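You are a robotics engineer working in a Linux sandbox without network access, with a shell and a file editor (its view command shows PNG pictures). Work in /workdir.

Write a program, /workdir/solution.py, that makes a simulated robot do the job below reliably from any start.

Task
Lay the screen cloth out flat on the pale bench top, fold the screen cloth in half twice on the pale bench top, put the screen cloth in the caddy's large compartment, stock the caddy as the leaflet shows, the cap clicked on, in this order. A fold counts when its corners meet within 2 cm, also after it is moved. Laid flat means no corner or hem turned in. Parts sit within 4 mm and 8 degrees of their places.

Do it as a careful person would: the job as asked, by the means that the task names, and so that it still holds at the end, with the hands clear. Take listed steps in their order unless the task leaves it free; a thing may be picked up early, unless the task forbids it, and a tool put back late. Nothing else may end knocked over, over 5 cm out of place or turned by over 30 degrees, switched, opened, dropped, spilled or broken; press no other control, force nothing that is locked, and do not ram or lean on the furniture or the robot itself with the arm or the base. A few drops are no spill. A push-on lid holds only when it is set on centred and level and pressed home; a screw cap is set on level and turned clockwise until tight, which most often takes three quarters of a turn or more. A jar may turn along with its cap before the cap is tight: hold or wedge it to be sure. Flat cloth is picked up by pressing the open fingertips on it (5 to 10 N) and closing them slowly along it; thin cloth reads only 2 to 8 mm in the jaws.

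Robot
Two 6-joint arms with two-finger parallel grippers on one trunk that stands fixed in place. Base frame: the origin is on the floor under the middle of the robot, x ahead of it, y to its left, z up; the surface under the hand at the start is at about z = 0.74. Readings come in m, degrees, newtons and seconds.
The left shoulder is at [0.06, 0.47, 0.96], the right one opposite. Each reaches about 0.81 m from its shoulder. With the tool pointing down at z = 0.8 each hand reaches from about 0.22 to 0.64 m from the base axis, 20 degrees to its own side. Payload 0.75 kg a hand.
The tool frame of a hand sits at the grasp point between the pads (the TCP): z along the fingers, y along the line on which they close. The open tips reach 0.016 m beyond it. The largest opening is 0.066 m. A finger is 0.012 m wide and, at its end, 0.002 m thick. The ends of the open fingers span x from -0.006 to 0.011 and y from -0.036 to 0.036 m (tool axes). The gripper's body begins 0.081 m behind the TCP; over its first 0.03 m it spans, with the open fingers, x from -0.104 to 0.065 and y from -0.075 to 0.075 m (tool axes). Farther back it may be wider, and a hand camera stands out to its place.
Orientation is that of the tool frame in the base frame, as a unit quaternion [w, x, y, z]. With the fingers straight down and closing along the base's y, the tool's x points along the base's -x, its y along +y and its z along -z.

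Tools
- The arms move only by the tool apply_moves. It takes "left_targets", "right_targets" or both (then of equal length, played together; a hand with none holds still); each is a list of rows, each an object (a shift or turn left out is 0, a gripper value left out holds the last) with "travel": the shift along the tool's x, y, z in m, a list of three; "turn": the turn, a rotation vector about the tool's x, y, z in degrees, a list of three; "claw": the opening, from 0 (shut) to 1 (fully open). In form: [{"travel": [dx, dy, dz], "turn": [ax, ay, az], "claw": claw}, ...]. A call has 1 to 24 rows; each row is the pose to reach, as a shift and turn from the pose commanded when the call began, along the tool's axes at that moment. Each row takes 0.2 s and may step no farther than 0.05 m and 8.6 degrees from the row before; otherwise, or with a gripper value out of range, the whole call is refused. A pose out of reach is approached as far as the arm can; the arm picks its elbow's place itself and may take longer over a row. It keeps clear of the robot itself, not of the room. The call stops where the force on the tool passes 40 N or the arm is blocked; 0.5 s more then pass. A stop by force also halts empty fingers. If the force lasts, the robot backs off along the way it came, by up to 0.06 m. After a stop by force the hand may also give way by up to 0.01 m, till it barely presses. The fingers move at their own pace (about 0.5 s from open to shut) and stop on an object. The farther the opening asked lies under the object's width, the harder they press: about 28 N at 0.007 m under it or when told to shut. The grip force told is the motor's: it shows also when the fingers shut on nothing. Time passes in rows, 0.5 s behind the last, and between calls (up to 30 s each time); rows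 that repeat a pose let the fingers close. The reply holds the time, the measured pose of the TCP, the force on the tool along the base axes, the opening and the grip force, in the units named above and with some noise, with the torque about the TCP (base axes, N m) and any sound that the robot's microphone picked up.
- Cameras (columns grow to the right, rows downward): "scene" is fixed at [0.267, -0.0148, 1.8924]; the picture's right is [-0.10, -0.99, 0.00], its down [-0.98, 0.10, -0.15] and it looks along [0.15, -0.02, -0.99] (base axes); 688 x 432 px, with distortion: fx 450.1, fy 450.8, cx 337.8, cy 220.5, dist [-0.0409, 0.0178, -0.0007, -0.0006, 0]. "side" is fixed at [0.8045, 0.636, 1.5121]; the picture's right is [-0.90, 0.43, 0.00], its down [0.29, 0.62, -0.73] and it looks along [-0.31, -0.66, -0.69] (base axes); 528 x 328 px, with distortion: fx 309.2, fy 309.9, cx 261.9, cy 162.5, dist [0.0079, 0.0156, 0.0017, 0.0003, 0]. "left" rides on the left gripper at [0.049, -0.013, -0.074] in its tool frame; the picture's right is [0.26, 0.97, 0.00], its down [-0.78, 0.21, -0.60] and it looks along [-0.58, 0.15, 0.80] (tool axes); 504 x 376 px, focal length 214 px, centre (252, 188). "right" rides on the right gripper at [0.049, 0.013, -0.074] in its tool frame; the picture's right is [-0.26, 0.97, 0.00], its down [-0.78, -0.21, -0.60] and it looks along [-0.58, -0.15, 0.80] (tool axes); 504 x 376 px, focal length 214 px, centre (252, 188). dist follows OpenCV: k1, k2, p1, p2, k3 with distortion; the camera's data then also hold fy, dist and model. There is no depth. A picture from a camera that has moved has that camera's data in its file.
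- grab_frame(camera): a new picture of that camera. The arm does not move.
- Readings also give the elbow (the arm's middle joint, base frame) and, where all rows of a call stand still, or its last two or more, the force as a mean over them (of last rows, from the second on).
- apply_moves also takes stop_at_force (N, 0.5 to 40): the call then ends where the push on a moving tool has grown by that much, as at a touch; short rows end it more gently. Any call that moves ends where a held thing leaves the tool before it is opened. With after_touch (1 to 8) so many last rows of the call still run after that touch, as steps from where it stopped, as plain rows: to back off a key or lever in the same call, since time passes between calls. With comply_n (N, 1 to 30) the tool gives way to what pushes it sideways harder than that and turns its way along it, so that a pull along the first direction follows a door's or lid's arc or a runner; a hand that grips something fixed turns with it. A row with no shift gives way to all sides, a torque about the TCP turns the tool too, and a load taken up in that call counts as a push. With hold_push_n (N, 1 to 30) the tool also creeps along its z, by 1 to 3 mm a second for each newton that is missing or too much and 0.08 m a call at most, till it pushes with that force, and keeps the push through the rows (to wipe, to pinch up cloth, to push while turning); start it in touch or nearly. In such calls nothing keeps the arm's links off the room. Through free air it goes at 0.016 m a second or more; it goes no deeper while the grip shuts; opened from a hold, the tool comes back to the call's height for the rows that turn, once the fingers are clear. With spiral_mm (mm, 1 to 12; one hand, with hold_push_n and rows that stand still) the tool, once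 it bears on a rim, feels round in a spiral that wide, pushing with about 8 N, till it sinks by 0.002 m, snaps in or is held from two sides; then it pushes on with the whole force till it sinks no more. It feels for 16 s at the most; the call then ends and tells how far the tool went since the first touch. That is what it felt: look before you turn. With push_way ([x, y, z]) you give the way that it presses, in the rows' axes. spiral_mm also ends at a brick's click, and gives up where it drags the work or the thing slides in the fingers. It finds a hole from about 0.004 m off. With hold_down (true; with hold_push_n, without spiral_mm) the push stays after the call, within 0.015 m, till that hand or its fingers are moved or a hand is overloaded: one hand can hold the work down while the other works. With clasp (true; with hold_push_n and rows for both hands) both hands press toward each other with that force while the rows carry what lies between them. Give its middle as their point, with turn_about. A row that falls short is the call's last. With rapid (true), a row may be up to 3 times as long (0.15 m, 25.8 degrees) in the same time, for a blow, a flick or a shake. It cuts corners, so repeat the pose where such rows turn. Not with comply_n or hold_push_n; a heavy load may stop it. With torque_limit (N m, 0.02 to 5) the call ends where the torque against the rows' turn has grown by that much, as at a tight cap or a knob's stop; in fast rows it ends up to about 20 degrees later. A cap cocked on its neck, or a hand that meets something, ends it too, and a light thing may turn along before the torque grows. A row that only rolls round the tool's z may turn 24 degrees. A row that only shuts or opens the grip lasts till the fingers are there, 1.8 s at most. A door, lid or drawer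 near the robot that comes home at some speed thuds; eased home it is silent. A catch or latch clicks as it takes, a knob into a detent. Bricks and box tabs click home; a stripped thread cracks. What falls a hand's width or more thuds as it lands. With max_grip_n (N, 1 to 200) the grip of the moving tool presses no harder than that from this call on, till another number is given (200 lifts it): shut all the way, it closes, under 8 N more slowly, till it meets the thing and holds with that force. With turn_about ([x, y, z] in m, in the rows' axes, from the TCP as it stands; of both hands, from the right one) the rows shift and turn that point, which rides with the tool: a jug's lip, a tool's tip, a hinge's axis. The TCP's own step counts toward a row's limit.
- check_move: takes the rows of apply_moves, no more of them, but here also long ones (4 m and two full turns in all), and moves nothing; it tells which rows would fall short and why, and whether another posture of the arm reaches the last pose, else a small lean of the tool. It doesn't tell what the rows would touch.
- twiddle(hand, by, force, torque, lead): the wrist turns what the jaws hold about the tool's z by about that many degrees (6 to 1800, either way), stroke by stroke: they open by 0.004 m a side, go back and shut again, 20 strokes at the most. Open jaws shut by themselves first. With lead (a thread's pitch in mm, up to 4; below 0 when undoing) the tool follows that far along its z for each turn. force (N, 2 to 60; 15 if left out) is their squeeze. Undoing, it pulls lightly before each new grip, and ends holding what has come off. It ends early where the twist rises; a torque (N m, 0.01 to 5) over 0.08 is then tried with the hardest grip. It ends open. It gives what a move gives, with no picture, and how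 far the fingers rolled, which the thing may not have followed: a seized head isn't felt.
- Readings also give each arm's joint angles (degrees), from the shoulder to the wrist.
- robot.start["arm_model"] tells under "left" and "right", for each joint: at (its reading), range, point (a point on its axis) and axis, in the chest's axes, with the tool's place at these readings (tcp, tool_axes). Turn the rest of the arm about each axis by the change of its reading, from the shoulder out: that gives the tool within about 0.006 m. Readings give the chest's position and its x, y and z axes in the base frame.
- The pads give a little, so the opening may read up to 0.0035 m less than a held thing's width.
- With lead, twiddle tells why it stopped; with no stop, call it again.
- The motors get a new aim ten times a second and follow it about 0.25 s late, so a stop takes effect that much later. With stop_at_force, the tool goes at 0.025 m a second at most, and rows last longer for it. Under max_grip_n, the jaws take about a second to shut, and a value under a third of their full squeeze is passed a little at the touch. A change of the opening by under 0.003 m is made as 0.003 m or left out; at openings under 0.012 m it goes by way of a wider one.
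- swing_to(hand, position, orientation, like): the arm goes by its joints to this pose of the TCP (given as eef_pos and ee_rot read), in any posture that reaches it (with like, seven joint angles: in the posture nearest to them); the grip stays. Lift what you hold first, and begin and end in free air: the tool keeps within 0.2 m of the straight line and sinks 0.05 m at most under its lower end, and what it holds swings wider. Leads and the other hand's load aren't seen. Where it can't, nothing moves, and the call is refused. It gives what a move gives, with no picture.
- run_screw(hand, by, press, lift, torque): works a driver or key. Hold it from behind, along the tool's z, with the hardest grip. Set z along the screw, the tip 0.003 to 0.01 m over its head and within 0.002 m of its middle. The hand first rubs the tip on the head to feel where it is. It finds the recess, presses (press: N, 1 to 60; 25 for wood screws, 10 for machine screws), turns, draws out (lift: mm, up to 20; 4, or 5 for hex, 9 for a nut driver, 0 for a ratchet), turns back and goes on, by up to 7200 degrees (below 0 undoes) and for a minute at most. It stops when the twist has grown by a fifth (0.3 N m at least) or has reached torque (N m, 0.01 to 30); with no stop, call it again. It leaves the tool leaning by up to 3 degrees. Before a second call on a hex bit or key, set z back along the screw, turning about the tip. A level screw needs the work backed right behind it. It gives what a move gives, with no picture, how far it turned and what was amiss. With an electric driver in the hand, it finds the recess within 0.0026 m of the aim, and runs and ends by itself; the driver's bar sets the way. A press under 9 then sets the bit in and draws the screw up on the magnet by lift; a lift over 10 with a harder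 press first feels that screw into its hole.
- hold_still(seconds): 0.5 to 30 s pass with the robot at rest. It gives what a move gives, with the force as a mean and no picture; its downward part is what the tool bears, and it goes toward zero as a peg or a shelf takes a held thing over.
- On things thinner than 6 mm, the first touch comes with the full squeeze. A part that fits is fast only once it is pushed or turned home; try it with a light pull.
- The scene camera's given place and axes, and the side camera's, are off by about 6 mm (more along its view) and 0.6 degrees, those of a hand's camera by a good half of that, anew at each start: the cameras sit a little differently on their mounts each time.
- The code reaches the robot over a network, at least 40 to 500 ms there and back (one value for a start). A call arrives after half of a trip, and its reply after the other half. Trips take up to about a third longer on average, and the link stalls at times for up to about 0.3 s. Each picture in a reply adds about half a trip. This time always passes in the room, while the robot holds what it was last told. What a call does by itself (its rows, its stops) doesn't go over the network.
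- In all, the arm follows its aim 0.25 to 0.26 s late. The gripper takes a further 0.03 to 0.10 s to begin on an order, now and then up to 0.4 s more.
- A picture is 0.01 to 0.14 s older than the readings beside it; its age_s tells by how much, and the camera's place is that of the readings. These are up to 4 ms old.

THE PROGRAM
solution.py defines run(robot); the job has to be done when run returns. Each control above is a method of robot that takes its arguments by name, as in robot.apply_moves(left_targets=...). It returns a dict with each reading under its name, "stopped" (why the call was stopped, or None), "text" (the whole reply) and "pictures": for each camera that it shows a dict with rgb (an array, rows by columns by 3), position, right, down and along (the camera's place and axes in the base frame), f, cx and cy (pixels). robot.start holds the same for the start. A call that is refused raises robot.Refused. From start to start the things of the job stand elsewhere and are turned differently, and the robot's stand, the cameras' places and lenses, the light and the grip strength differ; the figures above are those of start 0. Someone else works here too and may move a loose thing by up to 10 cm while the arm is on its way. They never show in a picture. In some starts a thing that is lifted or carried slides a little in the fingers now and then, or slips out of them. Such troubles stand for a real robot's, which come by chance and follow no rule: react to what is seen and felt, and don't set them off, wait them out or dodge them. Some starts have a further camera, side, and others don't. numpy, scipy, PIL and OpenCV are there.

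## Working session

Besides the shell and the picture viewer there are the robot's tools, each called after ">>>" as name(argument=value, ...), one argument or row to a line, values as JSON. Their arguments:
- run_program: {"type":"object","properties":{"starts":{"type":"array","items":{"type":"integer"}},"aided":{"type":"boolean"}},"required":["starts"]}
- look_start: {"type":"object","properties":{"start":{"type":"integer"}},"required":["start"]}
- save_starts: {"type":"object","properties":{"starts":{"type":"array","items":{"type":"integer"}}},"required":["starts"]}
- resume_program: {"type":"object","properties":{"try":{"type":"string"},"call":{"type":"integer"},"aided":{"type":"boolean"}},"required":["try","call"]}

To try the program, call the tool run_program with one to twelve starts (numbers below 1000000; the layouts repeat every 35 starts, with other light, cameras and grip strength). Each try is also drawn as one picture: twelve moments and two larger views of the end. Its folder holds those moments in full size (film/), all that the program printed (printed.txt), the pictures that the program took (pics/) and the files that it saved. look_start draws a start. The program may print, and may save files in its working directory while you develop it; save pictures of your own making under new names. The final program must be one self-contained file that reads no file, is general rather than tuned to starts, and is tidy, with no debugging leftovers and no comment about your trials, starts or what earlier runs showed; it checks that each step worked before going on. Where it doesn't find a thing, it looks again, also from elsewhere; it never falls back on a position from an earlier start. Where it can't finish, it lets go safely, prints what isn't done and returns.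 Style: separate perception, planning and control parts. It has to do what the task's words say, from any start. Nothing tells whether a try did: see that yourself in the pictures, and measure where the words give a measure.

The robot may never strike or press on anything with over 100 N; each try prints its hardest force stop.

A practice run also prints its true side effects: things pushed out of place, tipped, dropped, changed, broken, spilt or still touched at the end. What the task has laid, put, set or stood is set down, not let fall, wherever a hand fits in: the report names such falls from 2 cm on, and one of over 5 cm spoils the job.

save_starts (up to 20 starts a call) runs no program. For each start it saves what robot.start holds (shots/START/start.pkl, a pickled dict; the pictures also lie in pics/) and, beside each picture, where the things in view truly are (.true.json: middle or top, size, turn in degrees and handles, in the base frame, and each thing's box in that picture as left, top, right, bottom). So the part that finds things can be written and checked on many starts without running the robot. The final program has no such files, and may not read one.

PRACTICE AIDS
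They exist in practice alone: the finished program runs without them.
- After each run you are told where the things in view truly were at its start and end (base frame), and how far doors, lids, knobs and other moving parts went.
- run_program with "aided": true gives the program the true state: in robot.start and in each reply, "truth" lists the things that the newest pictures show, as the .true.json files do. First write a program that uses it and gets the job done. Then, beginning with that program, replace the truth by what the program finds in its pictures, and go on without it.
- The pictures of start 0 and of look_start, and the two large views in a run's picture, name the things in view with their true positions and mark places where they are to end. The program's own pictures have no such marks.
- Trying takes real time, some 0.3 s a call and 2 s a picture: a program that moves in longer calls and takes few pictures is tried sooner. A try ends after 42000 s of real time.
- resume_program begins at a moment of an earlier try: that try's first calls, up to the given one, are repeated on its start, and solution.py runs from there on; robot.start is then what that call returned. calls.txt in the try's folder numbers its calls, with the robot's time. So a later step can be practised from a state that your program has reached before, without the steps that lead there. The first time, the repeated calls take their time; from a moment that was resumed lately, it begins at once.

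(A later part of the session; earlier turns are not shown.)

```bash
cd /workdir/src; cat 33_plan_cloth.py 63_cloth_jobs.py
```

```text
# ======================================================================================
# Planning: spreading the cloth
# ======================================================================================

TUNE = dict(inset=0.023, side=0.013, press=3.0, slack=0.002, deep=0.052, opening=0.045, dside=0.018, back=0.7, extra=0.02)
HEM_GAP = CLOTH_SIDE - 0.024      # between two pinches at the ends of a hem
TOWARDS = {180 + turn: (turn / 25) ** 2 for turn in range(-40, 41, 10)}
AWAY = {turn: (turn / 25) ** 2 for turn in range(-40, 41, 10)}


def tip_spot(cloth, tip, ridge, slack, inset=0.027):
    return Spot(cloth.points[tip] - inset * cloth.outward(tip), ridge, slack)


def hem_spots(cloth, tips):
    """Spots by two tips. At a square corner the pinch lies close to the side, clear of the hem between them."""
    ends = cloth.points[list(tips)]
    full = np.array([cloth.full_corner(tip) for tip in tips])
    ends = np.where(length(full - ends)[:, None] < 0.009, (full + ends) / 2, ends)
    along = unit(ends[1] - ends[0])
    inward = np.array([-along[1], along[0]]) * np.sign(np.cross(np.r_[along, 0], np.r_[cloth.middle - ends[0], 0])[2])
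    spots = []
    for tip, end, way in zip(tips, ends, (along, -along)):
        spot, square = tip_spot(cloth, tip, heading(along), 75), end + TUNE['side'] * way + TUNE['inset'] * inward
        spots.append(replace(spot, place=square) if cloth.depth(square)[0] > 0.009 else spot)
    return spots


def tip_doubt(cloth, tip):
    """What speaks against a tip of the outline being one of the cloth's corners."""
    near, far = cloth.angles(0.018)[tip], cloth.angles(0.045)[tip]
    return (max(near - 105, 0) / 18) ** 2 + (max(far - 100, 0) / 22) ** 2


def tip_pairs(cloth, last_held):
    """Pairs of tips with what speaks against them: the ends of a hem are best, opposite corners next."""
    pairs = []
    for tips in itertools.combinations(cloth.tips()[:8], 2):
        ends = cloth.points[list(tips)]
        span = length(ends[1] - ends[0])
        hem = ((span - 0.287) / (0.022 if span > 0.287 else 0.04)) ** 2 + min((cloth.bulge(*tips) / 0.025) ** 2, 2.5)
        diagonal = 3.5 + ((span - 0.4) / 0.07) ** 2 + 10 * (cloth.share > 0.62)
        held = (cdist(ends, last_held) < 0.06).any(1).sum()
        pairs.append((min(hem, diagonal) + sum(tip_doubt(cloth, tip) for tip in tips) + (0, 0.5, 8)[held], tips))
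    return sorted(pairs, key=lambda pair: pair[0])


def plan_two_hands(errors, bench, last_held):
    """The best two pinches for stretching the cloth; or None."""
    cloth, solids = bench.cloth, bench.solids()
    best = (7.0 if cloth.share < 0.35 else 10.0 if cloth.share < 0.62 else 14.0, None)
    for cost, tips in tip_pairs(cloth, last_held):
        for order in (tips, tips[::-1]) if cost < best[0] else ():
            for grips in itertools.islice(pinch_pairs(errors, hem_spots(cloth, order), solids), 6):
                total = cost + 0.3 * sum(grip.cost for grip in grips.values())
                if total < best[0] and paths_clear(raising_bar(errors, bench, grips)[0], solids):
                    best = total, grips
    log('pairs', [(round(float(c), 1), mm(cloth.points[t[0]]), mm(cloth.points[t[1]])) for c, t in tip_pairs(cloth, last_held)[:3]], 'best %.1f' % best[0])  #D
    return best[1]


def raising_bar(errors, bench, grips):
    """Paths that lift the cloth by two pinches and bring it before the robot, and the bar's key there."""
    key, twists = bar_between(grips, 0.035)
    top = np.array([bench.corner[0] / 2 + 0.31, bench.work_area().middle[1] / 2 + 0.05, BENCH_Z + 0.34, -90, key[4]])
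    halfway = np.r_[0.6 * key[:2] + 0.2 * (bench.cloth.middle + top[:2]), BENCH_Z + 0.2, key[3:]]
    return bar_paths(errors, [key, halfway, top], twists), top


def plan_bar_lay(errors, bench, key, twists, trail):
    """Paths that take a cloth that hangs from two hands down to the bench, and their heading; None if there are none."""
    best = np.inf, None
    for cost, end, way in trail.sites(bench, SIDES, key[4])[:30]:
        keys = trail.keys(end, way, wrap(way, 180) - 90, key[4])
        over = np.r_[keys[0, :2], max(keys[0, 2], min(key[2], keys[0, 2] + 0.03)), keys[0, 3:]]
        last = bar_paths(errors, keys[[-1, -1]], twists) if cost < best[0] else None
        cost += sum((path[-1].axes[2, 1] / 0.08) ** 2 for path in last.values()) if last else np.inf
        if cost < best[0] and paths_clear(paths := bar_paths(errors, [key, over, *keys], twists), bench.solids()):
            best = cost, (paths, way)
            log('site', mm(end), way, 'cost %.1f' % cost)  #D
    return best[1]


def whole_hems(cloth, last_held):
    """The ends of the stretches of outline that look like whole hems, with what speaks against each; best first."""
    if cloth.share > 0.7:
        frame = cloth.frame()
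        hems = [(frame[[k - 1, k]], 0.0) for k in range(4)]
    else:
        hems = [(cloth.points[list(tips)], 1 + sum(tip_doubt(cloth, tip) for tip in tips))
                for tips in itertools.combinations(cloth.tips()[:8], 2)]
    rated = []
    for ends, doubt in hems:
        doubt += ((length(ends[1] - ends[0]) - 0.29) / 0.015) ** 2 + ((np.minimum(cloth.depth(ends), 0) / 0.02) ** 2).sum()
        doubt += (abs(cloth.depth(np.linspace(*ends, 9)[2:-2])).max() / 0.012) ** 2
        rated.append((doubt + 3.0 * (cdist(ends, last_held) < 0.09).any(1).all(), ends))
    return sorted(rated, key=lambda hem: hem[0])


def deep_spots(cloth, ends, tries):
    """Spots by the two sides, so far inside a hem that a flap of cloth is left beyond the fingers."""
    along = unit(ends[1] - ends[0])
    inward = unit(cloth.middle - ends[0] - along * (along @ (cloth.middle - ends[0])))
    spots = []
    for end, way in zip(ends, (along, -along)):
        places = end + (TUNE['deep'] + 0.003 * tries) * inward + np.arange(-0.02, 0.06, 0.002)[:, None] * way
        inside = np.min([cloth.depth(places + off * inward) for off in (-0.02, 0, 0.02)], axis=0) > TUNE['dside'] - 0.003 + 0.004 * tries
        spots += [Spot(place, heading(along), 15, TUNE['opening']) for place in places[inside][:1]]
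    return spots


def plan_deep_hold(errors, bench, last_held, tries):
    """Pinches well inside a hem that lies out whole; or None."""
    best, solids = (5.0, None), bench.solids()
    for doubt, ends in whole_hems(bench.cloth, last_held):
        spots = deep_spots(bench.cloth, ends, tries) if doubt < best[0] else []
        for order in (spots, spots[::-1]) if len(spots) == 2 else ():
            for grips in itertools.islice(pinch_pairs(errors, order, solids), 6):
                cost = doubt + 0.5 * sum(grip.cost for grip in grips.values())
                if cost < best[0] and paths_clear(raising_bar(errors, bench, grips)[0], solids):
                    best = cost, grips
    log('hems', [(round(float(c), 1), mm(e.mean(0))) for c, e in whole_hems(bench.cloth, last_held)[:4]], 'best %.1f' % best[0])  #D
    return best[1]


def presses_at(errors, bench, rim, inward, shift):
    """The ways for shut fingers to press on the cloth just inside a point of its rim and shift it, best first."""
    places = rim + np.arange(0.02, 0.1, 0.004)[:, None] * inward
    found, solids = [], bench.solids()
    for place in places[bench.cloth.depth(places) > 0.017][:7:3]:
        for turn in (0, -40, 40, -80, 80) if len(found) < 3 else ():
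            yaw = heading(place - SHOULDER[errors.side][:2]) + turn
            tilt = max(level_tilt(errors.side, at_height(at, BENCH_Z - 0.005), yaw) for at in (place, place + shift))
            options = (Pinch(place, yaw, tilt + more, 0.0, ((tilt + more) / 30) ** 2 + (length(place - rim) / 0.04) ** 2 + (turn / 200) ** 2)
                       for more in (0, 15, -15))
            found += itertools.islice((press for press in options if press.possible(errors, solids)
                                       and replace(press, place=place + shift).possible(errors, solids)), 1)
    return sorted(found, key=lambda press: press.cost)


def plan_draw(errors, bench, options):
    """The best of some options (cost, two points of the rim, the ways in from them, their shifts): its points,
    and the hands' presses and shifts; or None."""
    best = np.inf, None
    for (cost, *ends), order in itertools.product(sorted(options, key=lambda option: option[0]), (1, -1)):
        ways = [presses_at(errors[side], bench, *end) if cost < best[0] else [] for side, *end in zip(SIDES[::order], *ends)]
        for pair in itertools.product(*ways):
            total, presses = cost + pair[0].cost + pair[1].cost, dict(zip(SIDES[::order], pair))
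            if total < best[0] and both_fit(errors, presses):
                best = total, (ends[0], presses, dict(zip(SIDES[::order], ends[2])))
    return best[1]


def slack_lines(cloth):
    """Lines across the cloth that are too short, each with its lack. A pull along the weave cannot do harm,
    but a diagonal must not be drawn longer than the weave allows, or it rises in a ridge."""
    frame, weave = cloth.frame(), cloth.weave()
    spans = length(weave[:, :, 1] - weave[:, :, 0])
    diagonal = length(np.minimum(spans.max(1), CLOTH_SIDE - 0.002))
    lines = [(ends, CLOTH_SIDE - span) for ends, span in zip(weave.reshape(-1, 2, 2), spans.flat) if span < CLOTH_SIDE - 0.009]
    return lines + [(ends, min(lack, 0.06)) for ends in (frame[::2], frame[1::2]) if (lack := diagonal - length(ends[1] - ends[0])) > 0.006]


def plan_pull(errors, bench, in_vain):
    """How to pull the cloth taut along a slack line, unless such a line has been pulled in vain; or None."""
    options = []
    for (ends, lack), share in itertools.product(slack_lines(bench.cloth), (0.5, 0.3, 0.7, 0.1, 0.9)):
        inward = unit(ends[::-1] - ends)
        shifts = -inward * (lack * np.array([[share], [1 - share]]) + TUNE['extra'] / 2)
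        cramped = ((np.maximum(0.02 - room_at(bench, ends + shifts), 0) / 0.015) ** 2).sum()
        if all(abs(inward[0] @ unit(other[1] - other[0])) < 0.9 for other in in_vain):
            options.append((cramped + abs(share - 0.5) - lack / 0.008, ends, inward, shifts))
    log('slack', [(mm(e.mean(0)), round(float(heading(e[1] - e[0]))), round(1000 * l)) for e, l in slack_lines(bench.cloth)])  #D
    return plan_draw(errors, bench, options)


def plan_stroke(errors, bench, corner):
    """How one finger pins the cloth inside a turned-up corner while the other sweeps out over it:
    the hand, and its grips at the start and at the end; or None."""
    outward, solids, options = unit(corner - bench.cloth.middle), bench.solids(), []
    width = min(0.02 - 2 * bench.cloth.depth(corner)[0], FULL_OPENING - 0.004)
    for side in SIDES:
        for end in pinches(errors[side], Spot(corner - (width / 2 - 0.002) * outward, heading(outward) + 90, 15, width + 0.004), solids):
            end = end.dipping(heading(-outward), 3)
            start = replace(end, place=end.place - (end.opening - 0.006) / 2 * outward, opening=0.006)
            options += [(side, start, end)] if start.possible(errors[side], solids) else []
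    return min(options, key=lambda option: option[2].cost, default=None)


def plan_slide(errors, bench):
    """How to draw a flat cloth by its leading hem to where it has more room; or None."""
    frame, options = bench.cloth.frame(), []
    room = lambda shift: min(room_at(bench, bench.cloth.points + shift).min(), 0.015)
    for k, turn, way in itertools.product(range(4), (-45, 0, 45), (0.015, 0.03, 0.045)):
        corners = frame[[k - 1, k]]
        ahead = direction(heading(corners.mean(0) - bench.cloth.middle) + turn)
        if room(way * ahead) > room(0) + 0.005:
            options.append(((0.015 - room(way * ahead)) / 0.002 + abs(turn) / 45 + way / 0.03,
                            corners, unit(bench.cloth.middle - corners), np.array([(way + 0.008) * ahead] * 2)))
    return plan_draw(errors, bench, options)


def sheet_shape(gap, hang, ahead=0.035):
    """The outline of a cloth that trails behind a bar: a triangle behind a long bar, else a rectangle."""
    half = gap / 2 + 0.012
    back = 0.03 if gap > 0.33 else half
    return [(ahead, half), (-hang, back), (-hang, -back), (ahead, -half)]


def inner_spots(bench):
    """Spots well inside a cloth whose tips no hand can get at; they may lie in the caddy or on the tray."""
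    cloth = bench.cloth
    places = np.vstack([cloth.middle, (cloth.middle + cloth.points[::len(cloth.points) // 6]) / 2])
    return [Spot(place, 0, 90, 0.045, BENCH_Z + 2 * LINING * (bench.floor_at(place) > BENCH_Z))
            for place in places[(cloth.depth(places) > 0.015) & (bench.floor_at(places) > 0)]]


def plan_one_hand(errors, bench, last_held, tries):
    """A pinch at a tip, and a path that lets the cloth hang from it and lays it out as a strip; or None."""
    cloth, solids, options = bench.cloth, bench.solids(), []
    tips = cloth.tips(widest=170)
    for tip, side in itertools.product(tips[:8], SIDES):
        spot = tip_spot(cloth, tip, heading(cloth.outward(tip)) + 90, 90, 0.025 + 0.006 * min(tries, 3))
        held_before = len(last_held) and length(last_held - spot.place).min() < 0.04
        merit = length(cloth.points[tip] - cloth.middle) / 0.05 - tip_doubt(cloth, tip) - 3 * held_before
        options += [(0.3 * grip.cost - merit, side, grip) for grip in pinches(errors[side], spot, solids)[:3]]
    for spot, side in itertools.product(inner_spots(bench) if not options else (), SIDES):
        options += [(grip.cost, side, grip) for grip in pinches(errors[side], spot, solids)[:1]]
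    hang = 0.385
    for _, side, grip in sorted(options, key=lambda option: option[0]):
        trail = Trail(paying_out(hang, 0.012), [(0.02, 0), (-0.25, 0.07), (-hang, 0), (-0.25, -0.07)],
                      {-MIRROR[side] * way: ((way - 70) / 25) ** 2 for way in range(30, 101, 10)})
        for _, end, way in trail.sites(bench, [side])[:12]:
            top = at_height(cloth.middle, BENCH_Z + hang + 0.13)
            yaw = heading(end - SHOULDER[side][:2]) if abs(wrap(grip.yaw - heading(top - SHOULDER[side]))) < 100 else grip.yaw
            keys = trail.keys(end, way, yaw, 0)
            rising = [grip.key(0.035), [*(grip.place + top[:2]) / 2, BENCH_Z + 0.17, grip.yaw, 0], [*top, yaw, 0],
                      [*(keys[0, :2] + top[:2]) / 2, top[2] - 0.02, yaw, 0]]
            paths = {side: hand_path(errors[side], filled_in([*rising, *keys]))}
            if paths_clear(paths, solids):
                log('strip', side, mm(grip.place), round(grip.yaw), grip.tilt, mm(end), way)  #D
                return {side: grip}, paths
    return None


# ======================================================================================
# The job: the cloth
# ======================================================================================

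def hang_up(rig, bench, grips):
    """Lift the cloth by two pinches and pull it taut. Give the bar's key, the hands' twists and the ways to lay it down:
    it has to trail on the side of the hands on which it lay, or else the hem between them would be turned in."""
    paths, key = raising_bar(rig.errors, bench, grips)
    start, twists = bar_between(grips)
    beyond = (bench.cloth.middle - start[:2]) @ direction(start[3] + 90)
    pinch(rig, grips)
    follow(rig, paths)
    key = stretch(rig, key, twists)
    clog('hang')  #D
    return key, twists, TOWARDS if key[4] < 0.33 and beyond > 0 else AWAY


def needed(plan):
    if plan is None:
        raise Mishap("the hands have no way to do that with the cloth")
    return plan


def stretch_and_lay(rig, bench, grips):
    """Hang the cloth up by two tips and lay it down; give the places where it was let go."""
    key, twists, ways = hang_up(rig, bench, grips)
    hang = 0.26 if abs(key[4] - HEM_GAP) < 0.03 else 0.21 if key[4] > 0.33 else 0.29
    follow(rig, needed(plan_bar_lay(rig.errors, bench, key, twists, Trail(paying_out(hang), sheet_shape(key[4], hang), ways)))[0])
    log('DID shallow', 'towards' if ways is TOWARDS else 'away', 'gap %.0f' % (1000 * key[4]))  #D
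    return release(rig, SIDES)


def lay_smoothly(rig, bench, grips, last_held, turn_over):
    """Hang the cloth up by two pinches well inside a hem, and lay it down so that the flap beyond them falls outwards;
    or lay it down the other way, on its face."""
    hidden = np.clip(CLOTH_SIDE * (1 - bench.cloth.share), 0, 0.05)
    held_before = (cdist([grip.place for grip in grips.values()], last_held) < 0.09).any(1).all()
    flap, hang = TUNE['deep'] - TUNE['opening'] / 2 + (0.6 if held_before else 0.15) * hidden, CLOTH_SIDE - TUNE['deep'] - TUNE['opening'] / 2
    key, twists, ways = hang_up(rig, bench, grips)
    if turn_over:
        trail = Trail(paying_out(hang), sheet_shape(key[4], hang), AWAY if ways is TOWARDS else TOWARDS)
    else:
        steps = np.subtract(paying_out(hang, flap + 0.017) + [(0, flap + 0.008)], [TUNE['back'] * flap, 0])
        trail = Trail([*steps, (0, 0.008)], sheet_shape(key[4], hang + 0.01, flap + 0.05), ways)
    follow(rig, needed(plan_bar_lay(rig.errors, bench, key, twists, trail))[0])
    log('DID', 'Flip' if turn_over else 'deep', 'towards' if ways is TOWARDS else 'away', 'gap %.0f flap %.0f' % (1000 * key[4], 1000 * flap))  #D
    return release(rig, SIDES)


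def hang_and_lay(rig, grips, paths):
    pinch(rig, grips)
    follow(rig, paths)
    log('DID strip')  #D
    return release(rig, list(grips))


def pull_out_pleats(rig, bench):
    """Pull the cloth taut along its slack lines. A line that does not give ends in a hem that is turned in."""
    in_vain = []
    for _ in range(6):
        before = bench.cloth
        if before.share < 0.55 or not (pull := plan_pull(rig.errors, bench, in_vain)):
            return
        draw_along(rig, *pull[1:])
        log('DID pull', mm(pull[0]))  #D
        look_at_cloth(rig, bench)
        along = unit(pull[0][1] - pull[0][0])
        if bench.cloth.spread(along) < before.spread(along) + 0.0006:
            in_vain.append(pull[0])


def stroke_corners(rig, bench):
    """Stroke each corner that falls short by a little outwards."""
    stroked = [bench.cloth.middle]
    while bench.cloth.share > 0.93:
        corners = bench.cloth.full_corners()
        lacks = -bench.cloth.depth(corners)
        corners = corners[(lacks > 0.0065) & (lacks < 0.026) & (cdist(corners, stroked).min(1) > 0.1)]
        if not len(corners):
            return
        stroked.append(corners[0])
        if plan := plan_stroke(rig.errors, bench, corners[0]):
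            stroke(rig, *plan)
            log('DID k', mm(corners[0]))  #D
            look_at_cloth(rig, bench)


def smooth(rig, bench):
    """Mend what can be mended without lifting the cloth."""
    pull_out_pleats(rig, bench)
    slide_clear(rig, bench)
    stroke_corners(rig, bench)


def slide_clear(rig, bench):
    """Draw a cloth that is all but flat off the bench's edge and off the things beside it."""
    for _ in range(2):
        if bench.cloth.share > 0.9 and not lies_clear(bench) and (slide := plan_slide(rig.errors, bench)):
            draw_along(rig, *slide[1:])
            log('DID slide')  #D
            look_at_cloth(rig, bench)


def lies_clear(bench):
    return room_at(bench, bench.cloth.points).min() > 0.001


def look_at_cloth(rig, bench):
    """See how the cloth lies. If it is not on the bench it may cling to a hand: open each over the bench and look again."""
    clear_room(rig, bench)
    for side in SIDES:
        if bench.cloth is None:
            rig.fetch(side, over_work_area(rig.arms[side].errors, bench, SAFE_Z + 0.15), rig.arms[side].opening)
            rig.move(side, over_work_area(rig.arms[side].errors, bench, BENCH_Z + 0.07))
            rig.grip({side: FULL_OPENING})
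            clear_room(rig, bench)
    if bench.cloth is None:
        raise Trouble("the cloth cannot be found")
    csnap(bench.scene, bench, 'f%d' % next(SNAPS))  #D


def spread_once(rig, bench, last_held, tries, turn_over):
    """Lift the cloth and lay it down again, in the best way that it offers; give the places where it was let go."""
    if grips := plan_deep_hold(rig.errors, bench, last_held, tries):
        last_held = lay_smoothly(rig, bench, grips, last_held, turn_over)
        look_at_cloth(rig, bench)
        if not turn_over:
            smooth(rig, bench)
        return last_held
    if grips := plan_two_hands(rig.errors, bench, last_held):
        last_held = stretch_and_lay(rig, bench, grips)
    elif plan := plan_one_hand(rig.errors, bench, last_held, tries):
        last_held = hang_and_lay(rig, *plan)
    else:
        raise Trouble("no hand can get at the cloth")
    look_at_cloth(rig, bench)
    if bench.cloth.share > 0.88 and bench.cloth.depth(bench.cloth.frame()).min() > -0.011:
        smooth(rig, bench)
    return last_held


def lay_flat(rig, bench, attempts=30):
    """Work on the cloth till it lies flat where the hands can fold it. If it is all but flat twice,
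    a corner is tucked under: then it is turned over, so that the corner can be stroked out."""
    last_held, mishaps, near_misses = np.zeros((0, 2)), 0, 0
    if bench.cloth.share > 0.8:
        smooth(rig, bench)
    for _ in range(attempts):
        if lies_flat(bench.cloth) and lies_clear(bench) and plan_first_fold(rig.errors, bench):
            return
        try:
            last_held, mishaps = spread_once(rig, bench, last_held, mishaps, near_misses == 2), 0
            near_misses = near_misses % 2 + (bench.cloth.share > 0.92 and not lies_flat(bench.cloth))
        except Mishap as mishap:
            log('MISHAP', mishap)  #D
            mishaps += 1
            if mishaps > 2:
                last_held = np.array([arm.pose.tip[:2] for arm in rig.arms.values()])
            put_down_anyhow(rig, bench)
            look_at_cloth(rig, bench)
    if not lies_flat(bench.cloth):
        raise Trouble("the cloth could not be laid out flat")
```

```bash
cd /workdir/src; cat 50_control.py; cat ../dev/dry.py ../dev/d9.py ../dev/a23.py
```

```text
# ======================================================================================
# Control: soft arms that follow true poses
# ======================================================================================

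ROW_TIME, ROWS_PER_CALL = 0.2, 24
ROW_SHIFT, ROW_TURN = 0.048, 8.2


def quaternion(axes):
    x, y, z, w = Rotation.from_matrix(axes).as_quat()
    return [float(w), float(x), float(y), float(z)]


def eased(count):
    """Shares of a way after each of count rows, with a soft start and stop."""
    t = np.arange(1, count + 1) / count
    return t - 0.6 * np.sin(2 * np.pi * t) / (2 * np.pi)


def rows_needed(start, goal, speed):
    turn = np.degrees(length(turn_vector(start.axes.T @ goal.axes)))
    return int(np.ceil(1.6 * max(length(goal.place - start.place) / (speed * ROW_TIME), turn / 7.0, 0.6)))


def straight(start, goal, speed=0.15, count=None):
    """Poses that take the fingertips along a straight line."""
    turn = turn_vector(start.axes.T @ goal.axes)
    return [Pose.with_tip(start.tip + t * (goal.tip - start.tip), start.axes @ turn_matrix(t * turn))
            for t in eased(count or rows_needed(start, goal, speed))]


def around(side, start, goal, speed=0.2):
    """Poses that take the hand round its shoulder, never twisting the wrist past its stop."""
    def coordinates(pose):
        reach = pose.place - SHOULDER[side]
        axes = rot_z(-heading(reach)) @ pose.axes
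        axis = np.cross(-UP, axes[:, 2])
        lean = unit(axis) * np.arctan2(length(axis), -axes[2, 2])
        twist = heading((turn_matrix(-lean) @ axes @ FINGERS_DOWN)[:, 0])
        return np.r_[heading(reach), length(reach[:2]), reach[2], twist, lean]

    def pose_at(c):
        return Pose(SHOULDER[side] + at_height(c[1] * direction(c[0]), c[2]),
                    rot_z(c[0]) @ turn_matrix(c[4:]) @ rot_z(c[3]) @ FINGERS_DOWN)

    first, change = coordinates(start), coordinates(goal) - coordinates(start)
    fine = [pose_at(first + t * change) for t in np.linspace(0, 1, 9)]
    count = int(np.ceil(sum(rows_needed(a, b, speed) - 0.5 for a, b in zip(fine, fine[1:]))))
    return [pose_at(first + t * change) for t in eased(count)]


class Arm:
    """One arm: its errors, where it was told to be, and where the motors say it is."""

    def __init__(self, side):
        self.side, self.errors = side, ArmErrors(side)
        self.joints = self.command = self.aim = None
        self.way, self.trim = np.ones(6), np.zeros(6)
        self.width = self.opening = FULL_OPENING
        self.force, self.in_step, self.misses = np.zeros(3), False, 0

    def update(self, reply):
        w, x, y, z = reply[self.side + "_ee_rot"]
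        read = Pose(np.array(reply[self.side + "_eef_pos"]), Rotation.from_quat([x, y, z, w]).as_matrix())
        self.joints, self.width = inverse(self.side, read), reply[self.side + "_gripper_width"]
        self.force = np.array(reply.get(self.side + "_mean force", reply[self.side + "_contact_force"]))

    @property
    def pose(self):
        return self.errors.true_pose(self.joints)

    @property
    def goal(self):
        return self.errors.true_pose(self.aim)

    def lag(self):
        """By how much each joint stays off its command, from weight and from friction."""
        shoulder, elbow, wrist = gravity_levers(self.aim)
        sag = np.array([0, 3.0 * shoulder, 1.6 * elbow, 0, 1.2 * wrist, 0])
        friction = np.array([0.13, 0.17 + 1.7 * shoulder, 0.45, 0.08, 0.2, 0.18])
        return sag - friction * self.way + self.trim

    def command_for(self, pose):
        """Take aim at a true pose and give the pose to command for it."""
        aim = self.errors.motor_angles(pose)
        self.way = np.clip(self.way + (aim - self.aim) / 0.08, -1, 1)
        self.aim = aim
        return forward(self.side, aim - self.lag())

    def lost_command(self):
        """After a stop, the commanded pose is the measured one."""
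        self.aim, self.way, self.in_step = self.joints.copy(), np.zeros(6), False
        self.command = forward(self.side, self.aim)


class Rig:
    """The robot: moves in true poses, and pictures with true camera poses."""

    def __init__(self, robot):
        self.robot, self.arms = robot, {side: Arm(side) for side in SIDES}
        self.scene_pose, self.reply, self.heard = None, None, ""
        self.take(robot.start)
        for arm in self.arms.values():
            arm.lost_command()

    def take(self, reply):
        self.reply, self.heard = reply, self.heard + str(reply.get("heard") or "")
        for arm in self.arms.values():
            arm.update(reply)
        return reply

    @property
    def errors(self):
        return {side: arm.errors for side, arm in self.arms.items()}

    def swing(self, side, pose):
        """Go to a pose through free air; this also makes the commanded pose known exactly."""
        arm = self.arms[side]
        for short in (0.0, 0.01, 0.03):
            arm.trim, arm.in_step = np.zeros(6), True
            arm.command = arm.command_for(pose.shifted(short * unit(SHOULDER[side] - pose.place)))
            try:
                if self.take(self.robot.swing_to(hand=side, position=arm.command.place.tolist(),
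                                                 orientation=quaternion(arm.command.axes)))["stopped"]:
                    arm.lost_command()
                return
            except self.robot.Refused:
                log('REFUSED swing', side, traceback.format_exc()[-300:])  #D
                arm.lost_command()
        raise Mishap(f"the {side} arm cannot get to its pose")

    def play(self, paths, openings=None, **options):
        """Follow a list of true poses with each hand named; openings gives widths, one or one a row."""
        openings = openings or {}
        count = max([len(path) for path in paths.values()] + [np.size(widths) for widths in openings.values()])
        padded = lambda items: list(items) + [items[-1]] * (count - len(items))
        sides = [side for side in SIDES if side in paths or side in openings]
        commands = {side: [self.arms[side].command_for(pose) for pose in padded(paths[side])] if side in paths
                    else [self.arms[side].command] * count for side in sides}
        widths = {side: padded(np.atleast_1d(openings[side])) for side in openings}
        steps, last = [], {side: self.arms[side].command for side in sides}
        for i in range(count):
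            pieces = max(self.pieces(last[side], commands[side][i]) for side in sides)
            for k in range(1, pieces + 1):
                steps.append({side: (self.between(last[side], commands[side][i], k / pieces),
                                     widths[side][i] if side in widths else None) for side in sides})
            last = {side: commands[side][i] for side in sides}
        size = int(np.ceil(len(steps) / np.ceil(len(steps) / ROWS_PER_CALL)))
        for first in range(0, len(steps), size):
            chunk = steps[first:first + size]
            rows = {side + "_targets": [self.row(self.arms[side], *step[side]) for step in chunk] for side in sides}
            reply = self.take(self.robot.apply_moves(**rows, **options))
            for side in sides:
                self.arms[side].command, width = chunk[-1][side]
                if width is not None:
                    self.arms[side].opening = width
                if reply["stopped"]:
                    self.arms[side].lost_command()
            if reply["stopped"]:
                break
        return reply

    @staticmethod
    def pieces(start, goal):
        turn = np.degrees(length(turn_vector(start.axes.T @ goal.axes)))
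        return int(max(length(goal.place - start.place) / ROW_SHIFT, turn / ROW_TURN)) + 1

    @staticmethod
    def between(start, goal, share):
        return Pose(start.place + share * (goal.place - start.place),
                    start.axes @ turn_matrix(share * turn_vector(start.axes.T @ goal.axes)))

    @staticmethod
    def row(arm, pose, width):
        row = {"travel": arm.command.local(pose.place).tolist(),
               "turn": np.degrees(turn_vector(arm.command.axes.T @ pose.axes)).tolist()}
        if width is not None:
            row["claw"] = float(np.clip(width / FULL_OPENING, 0, 1))
        return row

    def move(self, side, *poses, speed=0.15, opening=None, **options):
        """Go straight through the poses, one after the other."""
        stations = [self.arms[side].goal, *poses]
        path = [pose for a, b in zip(stations, stations[1:]) for pose in straight(a, b, speed)]
        return self.play({side: path}, None if opening is None else {side: opening}, **options)

    def glide(self, goals, speed=0.15, openings=None, **options):
        """Take each hand named straight to its goal, all in the same time."""
        count = max(rows_needed(self.arms[side].goal, goal, speed) for side, goal in goals.items())
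        return self.play({side: straight(self.arms[side].goal, goal, count=count) for side, goal in goals.items()},
                         openings, **options)

    def travel(self, goals, speed=0.25, openings=None):
        """Take each hand named round its shoulder to its goal, clear of the other arm."""
        paths = transit({side: arm.goal for side, arm in self.arms.items()}, goals, speed)
        if paths is None:
            for side in SIDES:
                self.play({side: around(side, self.arms[side].goal, stowed(side), speed)})
            paths = transit({side: arm.goal for side, arm in self.arms.items()}, goals, speed)
        if paths is None:
            raise Mishap("the arms are in each other's way")
        return self.play(paths, openings)

    def resume(self, side):
        """After a stop or a move that fell short, make the commanded pose known again."""
        self.swing(side, self.arms[side].pose.shifted(UP * 0.01))

    def withdraw(self, side):
        """Draw the hand back along its fingers to a safe height."""
        arm = self.arms[side]
        if arm.pose.tip[2] < SAFE_Z - 0.018:
            self.move(side, drawn_back(arm.goal))
        if not arm.in_step or length(arm.pose.tip - arm.goal.tip) > 0.006:
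            self.resume(side)
            if arm.pose.tip[2] < SAFE_Z - 0.018:
                self.move(side, drawn_back(arm.goal))

    def stow(self, *sides):
        for side in sides:
            self.withdraw(side)
        away = [side for side in sides if length(self.arms[side].goal.place - stowed(side).place) > 0.02]
        if away:
            self.travel({side: stowed(side) for side in away}, speed=0.3)

    def fetch(self, side, pose, opening):
        """Bring one empty hand to a pose in free air, with the other out of the way."""
        self.stow(*(other for other in SIDES if other != side))
        self.withdraw(side)
        self.travel({side: pose}, openings={side: opening})
        self.withdraw(side)

    def settle(self, side, tolerance=0.001, tries=3):
        """In free air, trim the command until the hand is at its goal."""
        arm = self.arms[side]
        for _ in range(tries):
            if length(arm.pose.tip - arm.goal.tip) < tolerance:
                break
            error = arm.aim - arm.joints
            turned = (error * arm.way < 0) & (abs(error) > 0.1)
            arm.trim -= np.where(turned, 0.0, error * (abs(error) > 0.03))
            arm.way = np.where(turned, np.sign(error), arm.way)
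            self.play({side: [arm.goal] * 2})

    def ease_down(self, side, pose):
        """Come down to a pose in free air by small steps, trimming the command after each."""
        arm = self.arms[side]
        for height in (0.007, 0.0035, 0.0):
            self.play({side: straight(arm.goal, pose.shifted(UP * height), speed=0.04) + [pose.shifted(UP * height)]})
            arm.trim -= np.clip(0.8 * (arm.aim - arm.joints), -0.4, 0.4)

    def grip(self, openings, rows=3, **options):
        """Take the fingers of each hand named to a width, evenly over some rows."""
        widths = {side: np.linspace(self.arms[side].width, width, rows + 1)[1:] for side, width in openings.items()}
        return self.play({}, widths, **options)

    def look(self, camera, frames=1):
        pictures = [self.robot.grab_frame(camera=camera)["pictures"][camera] for _ in range(frames)]
        view = View({**pictures[-1], "rgb": np.mean([picture["rgb"] for picture in pictures], axis=0, dtype=np.float32)})
        if camera in SIDES:
            axes = view.pose.axes @ CAMERA_AXES[camera].T
            view.joints = inverse(camera, Pose(view.pose.place - axes @ CAMERA_PLACE[camera], axes))
            arm = self.arms[camera]
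            view.pose, view.hidden = arm.errors.camera_pose(view.joints), finger_mask(view, arm.errors.camera_on_hand(), arm.width)
        elif self.scene_pose is not None:
            view.pose = self.scene_pose
        return view
# kinematic stand-in for catching bugs: imports /workdir/solution.py
import sys,os,importlib.util,numpy as np
os.makedirs('/tmp/dry',exist_ok=True); os.chdir('/tmp/dry'); open('log.txt','w').close()
sp=importlib.util.spec_from_file_location('S','/workdir/solution.py'); S=importlib.util.module_from_spec(sp); sys.modules['S']=S; sp.loader.exec_module(S)
class Fake:
    class Refused(Exception): pass
    def __init__(s):
        s.p={k:S.stowed(k) for k in S.SIDES}; s.w={k:0.066 for k in S.SIDES}; s.t=0; s.C=[[0.28,0.03,0.741],[0.574,0.03,0.741],[0.574,-0.264,0.741],[0.28,-0.264,0.741]]; s.start=s.r()
    def r(s):
        d=dict(t=s.t,stopped=None,text='',truth=[dict(name='screen cloth',own_corners=s.C,top_z=0.75,lies_open=1)])
        for k in S.SIDES:
            p=S.forward(k,S.RIG[0].arms[k].aim) if S.RIG[0] and S.RIG[0].robot._r is s else s.p[k]
            d.update({k+'_eef_pos':p.place.tolist(),k+'_ee_rot':S.quaternion(p.axes),k+'_gripper_width':max(s.w[k],0.0032),k+'_contact_force':[0,0,0]})
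        return d
    def apply_moves(s,**kw):
        for k in S.SIDES:
            rows=kw.get(k+'_targets')
            if rows:
                assert len(rows)<=24; n=len(rows)
                for r in rows: s.w[k]=r.get('claw',s.w[k]/0.066)*0.066
        s.t+=0.2*n+0.9; return s.r()
    def swing_to(s,**kw): s.t+=1.5; return s.r()
    def hold_still(s,seconds): s.t+=seconds; return s.r()
    def grab_frame(s,camera):
        p=S.stowed('left'); a=p.axes@S.CAMERA_AXES['left']
        return {**s.r(),'pictures':{camera:dict(rgb=np.zeros((376,504,3),np.uint8),position=p.place,right=a[:,0],down=a[:,1],along=a[:,2],f=214,cx=252,cy=188)}}
def bench_at(dx=0,dy=0):
    b=S.Bench.__new__(S.Bench); b.corner=np.array([0.25+dx,0.48+dy]); b.tray=S.replace(S.TRAY,middle=np.array([0.33+dx,0.18+dy])); b.caddy=S.replace(S.CADDY,middle=np.array([0.5+dx,-0.435+dy])); b.cloth=None
    b.loose={S.BRUSH:S.resting(S.BRUSH,b.tray.middle,0.744)}; b.seated=[]; b.failed={p:[] for p in S.PARTS}; b.fold_faces=None; return b
def rect(m,way,l,w): return S.Outline(np.array(m)+np.array([[l/2,w/2],[-l/2,w/2],[-l/2,-w/2],[l/2,-w/2]])@S.rot_z(way)[:2,:2].T)
def make():
    S.RIG[0]=None; rig=S.begin(Fake()); rig.scene_pose=S.stowed('left')
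    for a in rig.arms.values(): a.in_step=True
    return rig
from dry import *
import traceback,time
for dx,dy,n in ((0,0,3),(0.05,0.1,2),(-0.05,-0.05,3),(0.05,-0.05,0),(-0.05,0.1,1)):
    rig=make(); b=bench_at(dx,dy); b.cloth=rect((0.43+dx,-0.12+dy),0,0.294,0.294); st=[0]; last=[None]
    def rel(f):
        def g(rig,s): last[0]=np.mean([rig.arms[k].pose.tip[:2] for k in ([s] if isinstance(s,str) else s)],0); return f(rig,s)
        return g
    if not hasattr(S,'_r'): S._r=(S.release,S.slip_out)
    S.release,S.slip_out=map(rel,S._r)
    def look(rig,b):
        rig.stow(*S.SIDES); st[0]+=1; b.cloth=rect(last[0]-0.06*b.fold_faces,S.heading(b.fold_faces),0.145,0.294 if st[0]==1 else 0.147)
    S.look_at_cloth=look; t=time.time(); S.log('=====',dx,dy)
    try: S.experiments(rig,b,n)
    except Exception: S.log(traceback.format_exc())
    S.log('cpu',time.time()-t)
print(''.join(l[:200] for l in open('log.txt') if not any(k in l for k in (' TR ','pinched','hold','site','CHECK','LAYERS','force','tip off'))))
from fake import *
import lib,time,glob,pickle,re,sys
lib.log=lambda *a:None; lib.mm=lambda a:np.round(1000*np.asarray(a,float)).astype(int).tolist()
def loadc(f):
    d=pickle.load(open(f,'rb')); b=fake_bench(0,0); b.corner=d['corner']; b.tray=replace(TRAY,middle=d['tray'][0],yaw=d['tray'][1]); b.caddy=replace(CADDY,middle=d['caddy'][0],yaw=d['caddy'][1])
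    b.loose={BRUSH:resting(BRUSH,b.tray.middle,BENCH_Z+LINING)}; b.cloth=Outline(d['outline'])
    v=d['view']; V=View.__new__(View); V.rgb=v['rgb']; V.pose=Pose(v['place'],v['axes']); V.focal=v['focal']; V.centre=v['centre']; V.distortion=v['dist']; V.cache={}; V.hidden=v['hidden']
    return b,V,d
def files(run): return sorted(glob.glob('/workdir/runs/%s_start*/c*.pkl'%run),key=lambda f:(int(re.search(r'start(\d+)',f)[1]),int(re.search(r'/c(\d+)',f)[1])))
if __name__=='__main__':
  for f in files('041')[::2]:
    b,V,d=loadc(f); t=time.time(); g=plan_deep_hold(ERR,b,d['held'].reshape(-1,2),0); H=whole_hems(b.cloth,d['held'].reshape(-1,2))
    if b.cloth.share<0.68 and not g: continue
    out='%s:%s %.2f hems %s'%(re.search(r'start(\d+)',f)[1],f.split('_')[-1][:-4],b.cloth.share,[round(float(c),1) for c,_ in H[:4]])
    if g:
        paths,key=raising_bar(ERR,b,g); start,tw=bar_between(g); ways=TOWARDS if (b.cloth.middle-start[:2])@direction(start[3]+90)>0 else AWAY
        key[4]=0.265; P=plan_bar_lay(ERR,b,key,tw,0.22,ways,sheet_shape(0.265,0.22,0.115),[(0,0.067),(0,0.058),(-0.035,0.008),(-0.035,0.002)])
        out+=' %s %s'%('near' if ways is TOWARDS else 'far',P and (P[1],[(lib.mm(P[0][s][-1].tip[:2]),round(float(P[0][s][-1].axes[2,1]),2)) for s in SIDES]))
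    t1=time.time()-t; t=time.time(); F=b.cloth.frame()
    if b.cloth.share>0.68: out+=' pulls %s'%[bool(plan_pull(ERR,b,c)) for c in (F[::2],F[1::2])]
    print(out,'%.1f %.1f'%(t1,time.time()-t))
  b,V,d=loadc(glob.glob('/workdir/runs/041_start1/c*_f2.pkl')[0]); c=d['truth']['swab tube']['centre']; p=V.project(np.array([c[0],c[1],0.83])).round().astype(int)
  T=tints(V)[p[1]-7:p[1]+8:2,p[0]-7:p[0]+8:2]; np.set_printoptions(precision=2,suppress=True,linewidth=200); print(V.rgb[p[1],p[0]]); print(T[3:5,2:6].reshape(-1,3).T); print(TUBE)
```

```bash
cd /workdir/src; cat 22_cloth_view.py; cat ../dev/fake.py | head -40; grep -n "^TRAY\|^CADDY\|^HAND\|^TIP\|^CLOTH_SIDE\|^CARRY_Z\|^LINING" *.py; sed -n '/^class Bench/,/^def /p' 24_bench.py
```

```text
# ======================================================================================
# Perception: the cloth's outline
# ======================================================================================

CLOTH_SIDE = 0.294
CLOTH_Z = BENCH_Z + 0.002


def yellowness(view):
    """How much less blue than the bench top each warm pixel is: 0 on the wood, up to 0.6 on the cloth."""
    if "yellow" not in view.cache:
        tint = tints(view)
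        warm = (tint[..., 0] > -0.16) & (tint[..., 0] < 0.24) & (tint[..., 2] > -1.3)
        view.cache["yellow"] = (1 - np.exp(-tint[..., 1])) * warm
    return view.cache["yellow"]


def cloth_mask(view, grid, z=CLOTH_Z):
    """The cloth on a map. Its sheen makes some folds pale, so the border is set by the yellow next to it."""
    yellow = remap(yellowness(view), grid.pixels(view, z))
    pixel = (view.pose.place[2] - z) / view.focal[0] / grid.cell
    rough = yellow > 0.13
    mask = shrink(rough, 2.2 * pixel) | (rough & (yellow > 0.5 * cv2.dilate(yellow, disc(2.5 * pixel))))
    return grow(shrink(mask, 0.002 / grid.cell), 0.002 / grid.cell), yellow


def polygon_area(points):
    x, y = points.T
    return 0.5 * float(x @ np.roll(y, -1) - y @ np.roll(x, -1))


def resampled(ring, step):
    """Evenly spaced points along a closed line."""
    ring = np.vstack([ring, ring[:1]])
    way = np.r_[0, np.cumsum(length(np.diff(ring, axis=0)))]
    marks = np.linspace(0, way[-1], max(int(way[-1] / step), 8), endpoint=False)
    return np.stack([np.interp(marks, way, ring[:, k]) for k in range(2)], -1)


def crossing(*lines):
    """Where the straight lines through two sets of points meet."""
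    normals = np.array([np.linalg.svd(points - points.mean(0))[2][1] for points in lines])
    return np.linalg.lstsq(normals, [normal @ points.mean(0) for normal, points in zip(normals, lines)], rcond=None)[0]


class Outline:
    """The cloth's outline on the bench, anticlockwise."""
    STEP = 0.002

    def __init__(self, points):
        self.points = resampled(points if polygon_area(points) > 0 else points[::-1], self.STEP)
        self.area = polygon_area(self.points)
        self.share = self.area / CLOTH_SIDE ** 2
        moments = cv2.moments(self.points.astype(np.float32) * 1000)
        self.middle = np.array([moments["m10"], moments["m01"]]) / moments["m00"] / 1000

    def along(self, index, way):
        """The point so far along the outline from the point with that index."""
        return self.points[(index + int(round(way / self.STEP))) % len(self.points)]

    def nearest(self, point):
        return int(length(self.points - point[:2]).argmin())

    def depth(self, points):
        """How far inside the outline each point lies; negative outside."""
        ring = (self.points * 1000).astype(np.float32)
        return np.array([cv2.pointPolygonTest(ring, (float(x), float(y)), True)
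                         for x, y in np.atleast_2d(points)[:, :2] * 1000]) / 1000

    def angles(self, span):
        """The inner angle at each point, between the points span before and behind it."""
        index = np.arange(len(self.points))
        back, ahead = self.along(index, -span) - self.points, self.along(index, span) - self.points
        return np.degrees(np.arctan2(ahead[:, 0] * back[:, 1] - ahead[:, 1] * back[:, 0], (back * ahead).sum(1))) % 360

    def tips(self, span=0.03, widest=135):
        """The indices of the outline's sharp points, sharpest first."""
        angles, reach = self.angles(span), int(span / self.STEP)
        around_each = np.min([np.roll(angles, shift) for shift in range(-reach, reach + 1)], axis=0)
        return sorted(np.flatnonzero((angles <= around_each) & (angles < widest)), key=lambda i: angles[i])

    def outward(self, index, span=0.03):
        """The direction in which the outline points at a tip, or faces on an edge."""
        chord = unit(self.points[index] - self.along(index, -span)) + unit(self.along(index, span) - self.points[index])
        return unit([chord[1], -chord[0]])

    def bulge(self, first, second):
        """How far the outline strays from the straight line between two of its points, on the straighter side."""
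        low, high = sorted((first, second))
        along = unit(self.points[high] - self.points[low])
        off = abs((self.points - self.points[low]) @ [-along[1], along[0]])
        return float(min(off[low:high + 1].max(), np.r_[off[high:], off[:low + 1]].max()))

    def corners(self):
        """The indices of the four points that lie farthest into the corners of the smallest box round the outline."""
        angle = cv2.minAreaRect(self.points.astype(np.float32) * 1000)[2]
        return [int((self.points @ direction(angle + 45 + 90 * k)).argmax()) for k in range(4)]

    def box(self):
        """The width and the length of the smallest box round the outline."""
        return np.sort(cv2.minAreaRect(self.points.astype(np.float32) * 1000)[1]) / 1000

    def spread(self, way):
        """How widely the outline is spread in a direction."""
        return float(np.std(self.points @ way))

    def stretch(self, index, first, last):
        """The points from so far to so far along the outline from the point with that index."""
        return self.points[(index + np.arange(int(first / self.STEP), int(last / self.STEP) + 1)) % len(self.points)]

    def full_corner(self, index, near=0.035, far=0.09):
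        """Where the straight stretches of outline before and behind a corner would meet."""
        return crossing(self.stretch(index, -far, -near), self.stretch(index, near, far))

    def frame(self):
        """The corners of the four straight lines through the middles of the sides."""
        corners, count = self.corners(), len(self.points)
        spans = [(after - index) % count * self.STEP for index, after in zip(corners, np.roll(corners, -1))]
        sides = [self.stretch(index, 0.17 * span, 0.83 * span) for index, span in zip(corners, spans)]
        return np.array([crossing(sides[k - 1], sides[k]) for k in range(4)])

    def weave(self):
        """The ends of five lines from side to side, in each of the two directions of the weave."""
        frame, lines = self.frame(), []
        for a, b, c, d in (frame, np.roll(frame, 1, 0)):
            for ends in np.linspace([a, d], [b, c], 11)[1::2]:
                lines.append(ends + self.depth(ends)[:, None] * unit(ends - ends[::-1]))
        return np.reshape(lines, (2, 5, 2, 2))

    def side_facing(self, way):
        """The middle of the side that faces a direction, and the way in from there."""
        frame = self.frame()
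        sides = [((frame[k] + frame[k - 1]) / 2, direction(heading(frame[k] - frame[k - 1]) + 90)) for k in range(4)]
        return min(sides, key=lambda side: side[1] @ way)

    def full_corners(self):
        return np.array([self.full_corner(index) for index in self.corners()])

    def sides(self):
        """The lengths of the sides between those corners, and how far the outline strays from each."""
        corners = self.corners()
        pairs = list(zip(corners, corners[1:] + corners[:1]))
        return np.array([(length(self.points[a] - self.points[b]), self.bulge(a, b)) for a, b in pairs]).T


def lies_flat(cloth):
    """Whether the outline is that of the whole square, with all its corners and hems out."""
    corners = cloth.full_corners()
    return (cloth.share > 0.93 and length(corners - np.roll(corners, 1, 0)).min() > CLOTH_SIDE - 0.017
            and cloth.depth(corners).min() > -0.0085 and cloth.sides()[1].max() < 0.012)


def lies_folded(cloth, folds):
    """Whether the outline is that of the square folded in half so often; a layer that is out of line widens it."""
    over = cloth.box() - np.array([CLOTH_SIDE / 2, CLOTH_SIDE / folds])
    return (over.max() < 0.014 and over.min() > -0.018 and cloth.share > 0.88 / 2 ** folds
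            and cloth.depth(cloth.full_corners()).min() > -0.012)


def see_cloth(view, floor_at, z=CLOTH_Z):
    """The outline of the largest yellow patch on the bench, or None."""
    grid = Grid(np.array([0.1, -0.75]), np.array([0.9, 0.65]), 0.001)
    mask, yellow = cloth_mask(view, grid, z)
    patches = [patch for patch in blobs(mask, smallest=6000)
               if np.percentile(yellow[patch], 90) > 0.25 and (floor_at(grid.xy[patch]) > 0).mean() > 0.6]
    if not patches:
        return None
    ring = max(cv2.findContours(patches[0].astype(np.uint8), cv2.RETR_EXTERNAL, cv2.CHAIN_APPROX_NONE)[0], key=len)
    return Outline(grid.place(ring[:, 0, ::-1].astype(float)))
from lib import *
def fake_bench(dx=0,dy=0):
    b=Bench.__new__(Bench); b.corner=np.array([0.25+dx,0.48+dy]); b.tray=replace(TRAY,middle=np.array([0.33+dx,0.18+dy])); b.caddy=replace(CADDY,middle=np.array([0.5+dx,-0.435+dy])); b.cloth=None; b.loose={BRUSH:resting(BRUSH,b.tray.middle,0.744)}; b.seated=[]; b.failed={p:[] for p in PARTS}; return b
ERR={s:ArmErrors(s) for s in SIDES}
10_geometry.py:13:TIP = np.array([0.0035, 0.0, 0.0155])          # midway between the fingertips, in tool axes
22_cloth_view.py:7:CLOTH_SIDE = 0.294
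24_bench.py:8:LINING = 0.004                    # the floors of the tray and the caddy lie this high above the bench
24_bench.py:9:TRAY = Solid(np.zeros(2), BENCH_Z + 0.018, half=(0.04, 0.125))
24_bench.py:10:CADDY = Solid(np.zeros(2), BENCH_Z + 0.036, half=(0.14, 0.106))
30_plan_base.py:23:HAND_BALLS = np.vstack([ball_box([-0.042, -0.075, -0.125], [0.042, 0.075, -0.081], 0.02),
32_plan_parts.py:8:CARRY_Z = BENCH_Z + 0.044                    # a foot at this height passes over the tray and the caddy
class Bench:
    """What is known of the bench top and the things on it."""

    def __init__(self, scene):
        self.corner = find_bench_corner(scene)
        self.tray = self.caddy = self.cloth = None
        self.fold_faces = None                              # the direction from the cloth's middle to its last fold
        self.loose, self.seated = {}, []
        self.failed = {part: [] for part in PARTS}          # the ways to handle each part that have not worked
        self.update(scene)

    def place(self, back, right):
        """The point so far behind the bench's front edge and so far from its left edge."""
        return self.corner + [back, -right]

    def floor_at(self, places):
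        """The height on which a part would rest; 0 off the part of the bench that is in use."""
        places = np.asarray(places)[..., :2]
        in_use = (abs(places - self.place(0.23, WIDTH_IN_USE / 2)) < [0.23, WIDTH_IN_USE / 2]).all(-1)
        lined = sum(box.beside(places) < 0 for box in (self.tray, self.caddy) if box)
        return in_use * (BENCH_Z + LINING * lined)

    def compartment(self):
        return replace(COMPARTMENT, middle=self.caddy.place(COMPARTMENT.middle), yaw=self.caddy.yaw)

    def seat(self, part):
        """The part in its place in the caddy."""
        foot = at_height(self.caddy.place(SOCKETS[BOTTLE if part is CAP else part][0]), BENCH_Z + LINING)
        return Sighting(part, foot + (part is CAP) * CAP_SEAT * UP, UP)

    def without_seated(self, view, but=None):
        for part in self.seated:
            view = view if part is but else hide(view, self.seat(part), margin=4)
        return view

    def in_seat(self, view, part):
        """The part, if a picture from close by shows it in its place."""
        seat = self.seat(part)
        seen = fit_seated(self.without_seated(view, but=part) if part is not CAP else view, seat, CADDY.top)
        log('in_seat', part.name, mm(seen.middle - seat.middle), 'tilt %.1f score %.2f' % (seen.tilt, seen.score), true_part(RIG[0], part))  #D
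        shot(view, 'seat', seen.pieces())  #D
        return seen if seen.score > 0.42 and length(seen.middle - seat.middle) < 0.007 and seen.tilt < 7 else None

    def work_area(self, margin=0.0):
        """The part of the bench that the work on the cloth needs."""
        return Solid(self.place(0.25, 0.68), 0, margin, (0.3, 0.34))

    def in_the_way(self):
        """The loose parts that stand in the work area or by the cloth."""
        near_cloth = lambda sighting: self.cloth is not None and self.cloth.depth(sighting.balls()).max() > -0.045
        return [part for part, sighting in self.loose.items() if (part is not BRUSH or not self.tray.beside(sighting.foot) < 0)
                and (self.work_area().beside(sighting.middle) < 0 or near_cloth(sighting))]

    def note_caddy(self, caddy):
        self.caddy = replace(caddy, yaw=wrap(caddy.yaw, 180))

    def update_boxes(self, view, only_missing=False):
        """Look for the caddy and the tray. The slim brush is too faint from afar, but its ring is on the tray."""
        tray, caddy = find_box(view, TRAY, "tray", self.floor_at), find_box(view, CADDY, "grey", self.floor_at)
        is_news = lambda seen, known: seen and (not known or not only_missing and length(seen.middle - known.middle) > 0.012)
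        if is_news(caddy, self.caddy):
            self.note_caddy(caddy)
        if is_news(tray, self.tray):
            if not self.tray or BRUSH in self.loose and length(self.loose[BRUSH].foot[:2] - self.tray.middle) < 0.02:
                self.loose[BRUSH] = resting(BRUSH, tray.middle, BENCH_Z + LINING)
            self.tray = tray

    def update(self, scene):
        """Take in a picture of the scene camera."""
        self.update_boxes(scene)
        self.scene = scene  #D
        self.cloth = see_cloth(scene, self.floor_at)
        wanted = [part for part in PARTS if part is not BRUSH and part not in self.seated]
        self.loose.update(find_parts(self.without_seated(scene), self.floor_at, wanted, self.loose, least=0.2))

    def update_from_hand(self, view, part):
        """Look for a part in a picture of a hand's camera."""
        wanted = [other for other in ([BOTTLE] if part is CAP else []) + [part] if other not in self.seated]
        found = find_parts(self.without_seated(view), self.floor_at, wanted, self.loose, least=0.33)
        for q, f in found.items(): log('hand sees', q.name, mm(f.foot), 'tilt %.0f col %.2f crisp %.2f' % (f.tilt, f.score, crispness(view, f, 2)), true_part(RIG[0], q))  #D
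        self.loose.update(found)
        return found.get(part)

    def fixtures(self):
        """The robot's trunk, the leaflet that leans away at the back, the wall on the right, and the leads."""
        back = [Solid(self.place(depth + 0.3, BENCH_WIDTH / 2), BENCH_Z + top, half=(0.3, BENCH_WIDTH / 2))
                for depth, top in ((0.475, 0.07), (0.51, 0.15), (0.55, 0.3))]
        return TRUNK + back + [Solid(self.place(0.3, BENCH_WIDTH + 0.3), 2.0, half=(1.0, 0.3)),
                               Solid(self.place(0.45, 1.15), BENCH_Z + 0.012, half=(0.21, 0.07))]

    def caddy_solids(self):
        caddy = self.caddy
        return caddy.hollow(BENCH_Z + LINING) + [Solid(caddy.place((0.0655, 0)), caddy.top, 0.0015, (0, caddy.half[1]), caddy.yaw)] + [
            Solid(caddy.place(place), BENCH_Z + height, radius + 0.001) for place, height, radius in SOCKETS.values()]

    def standing(self, without=()):
        sightings = [sighting for sighting in (*self.loose.values(), *map(self.seat, self.seated)) if sighting.part not in without]
        return [solid for sighting in sightings for solid in sighting.solids()]

    def solids(self, without=()):
        return self.fixtures() + self.tray.hollow(BENCH_Z + LINING) + self.caddy_solids() + self.standing(without)
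```

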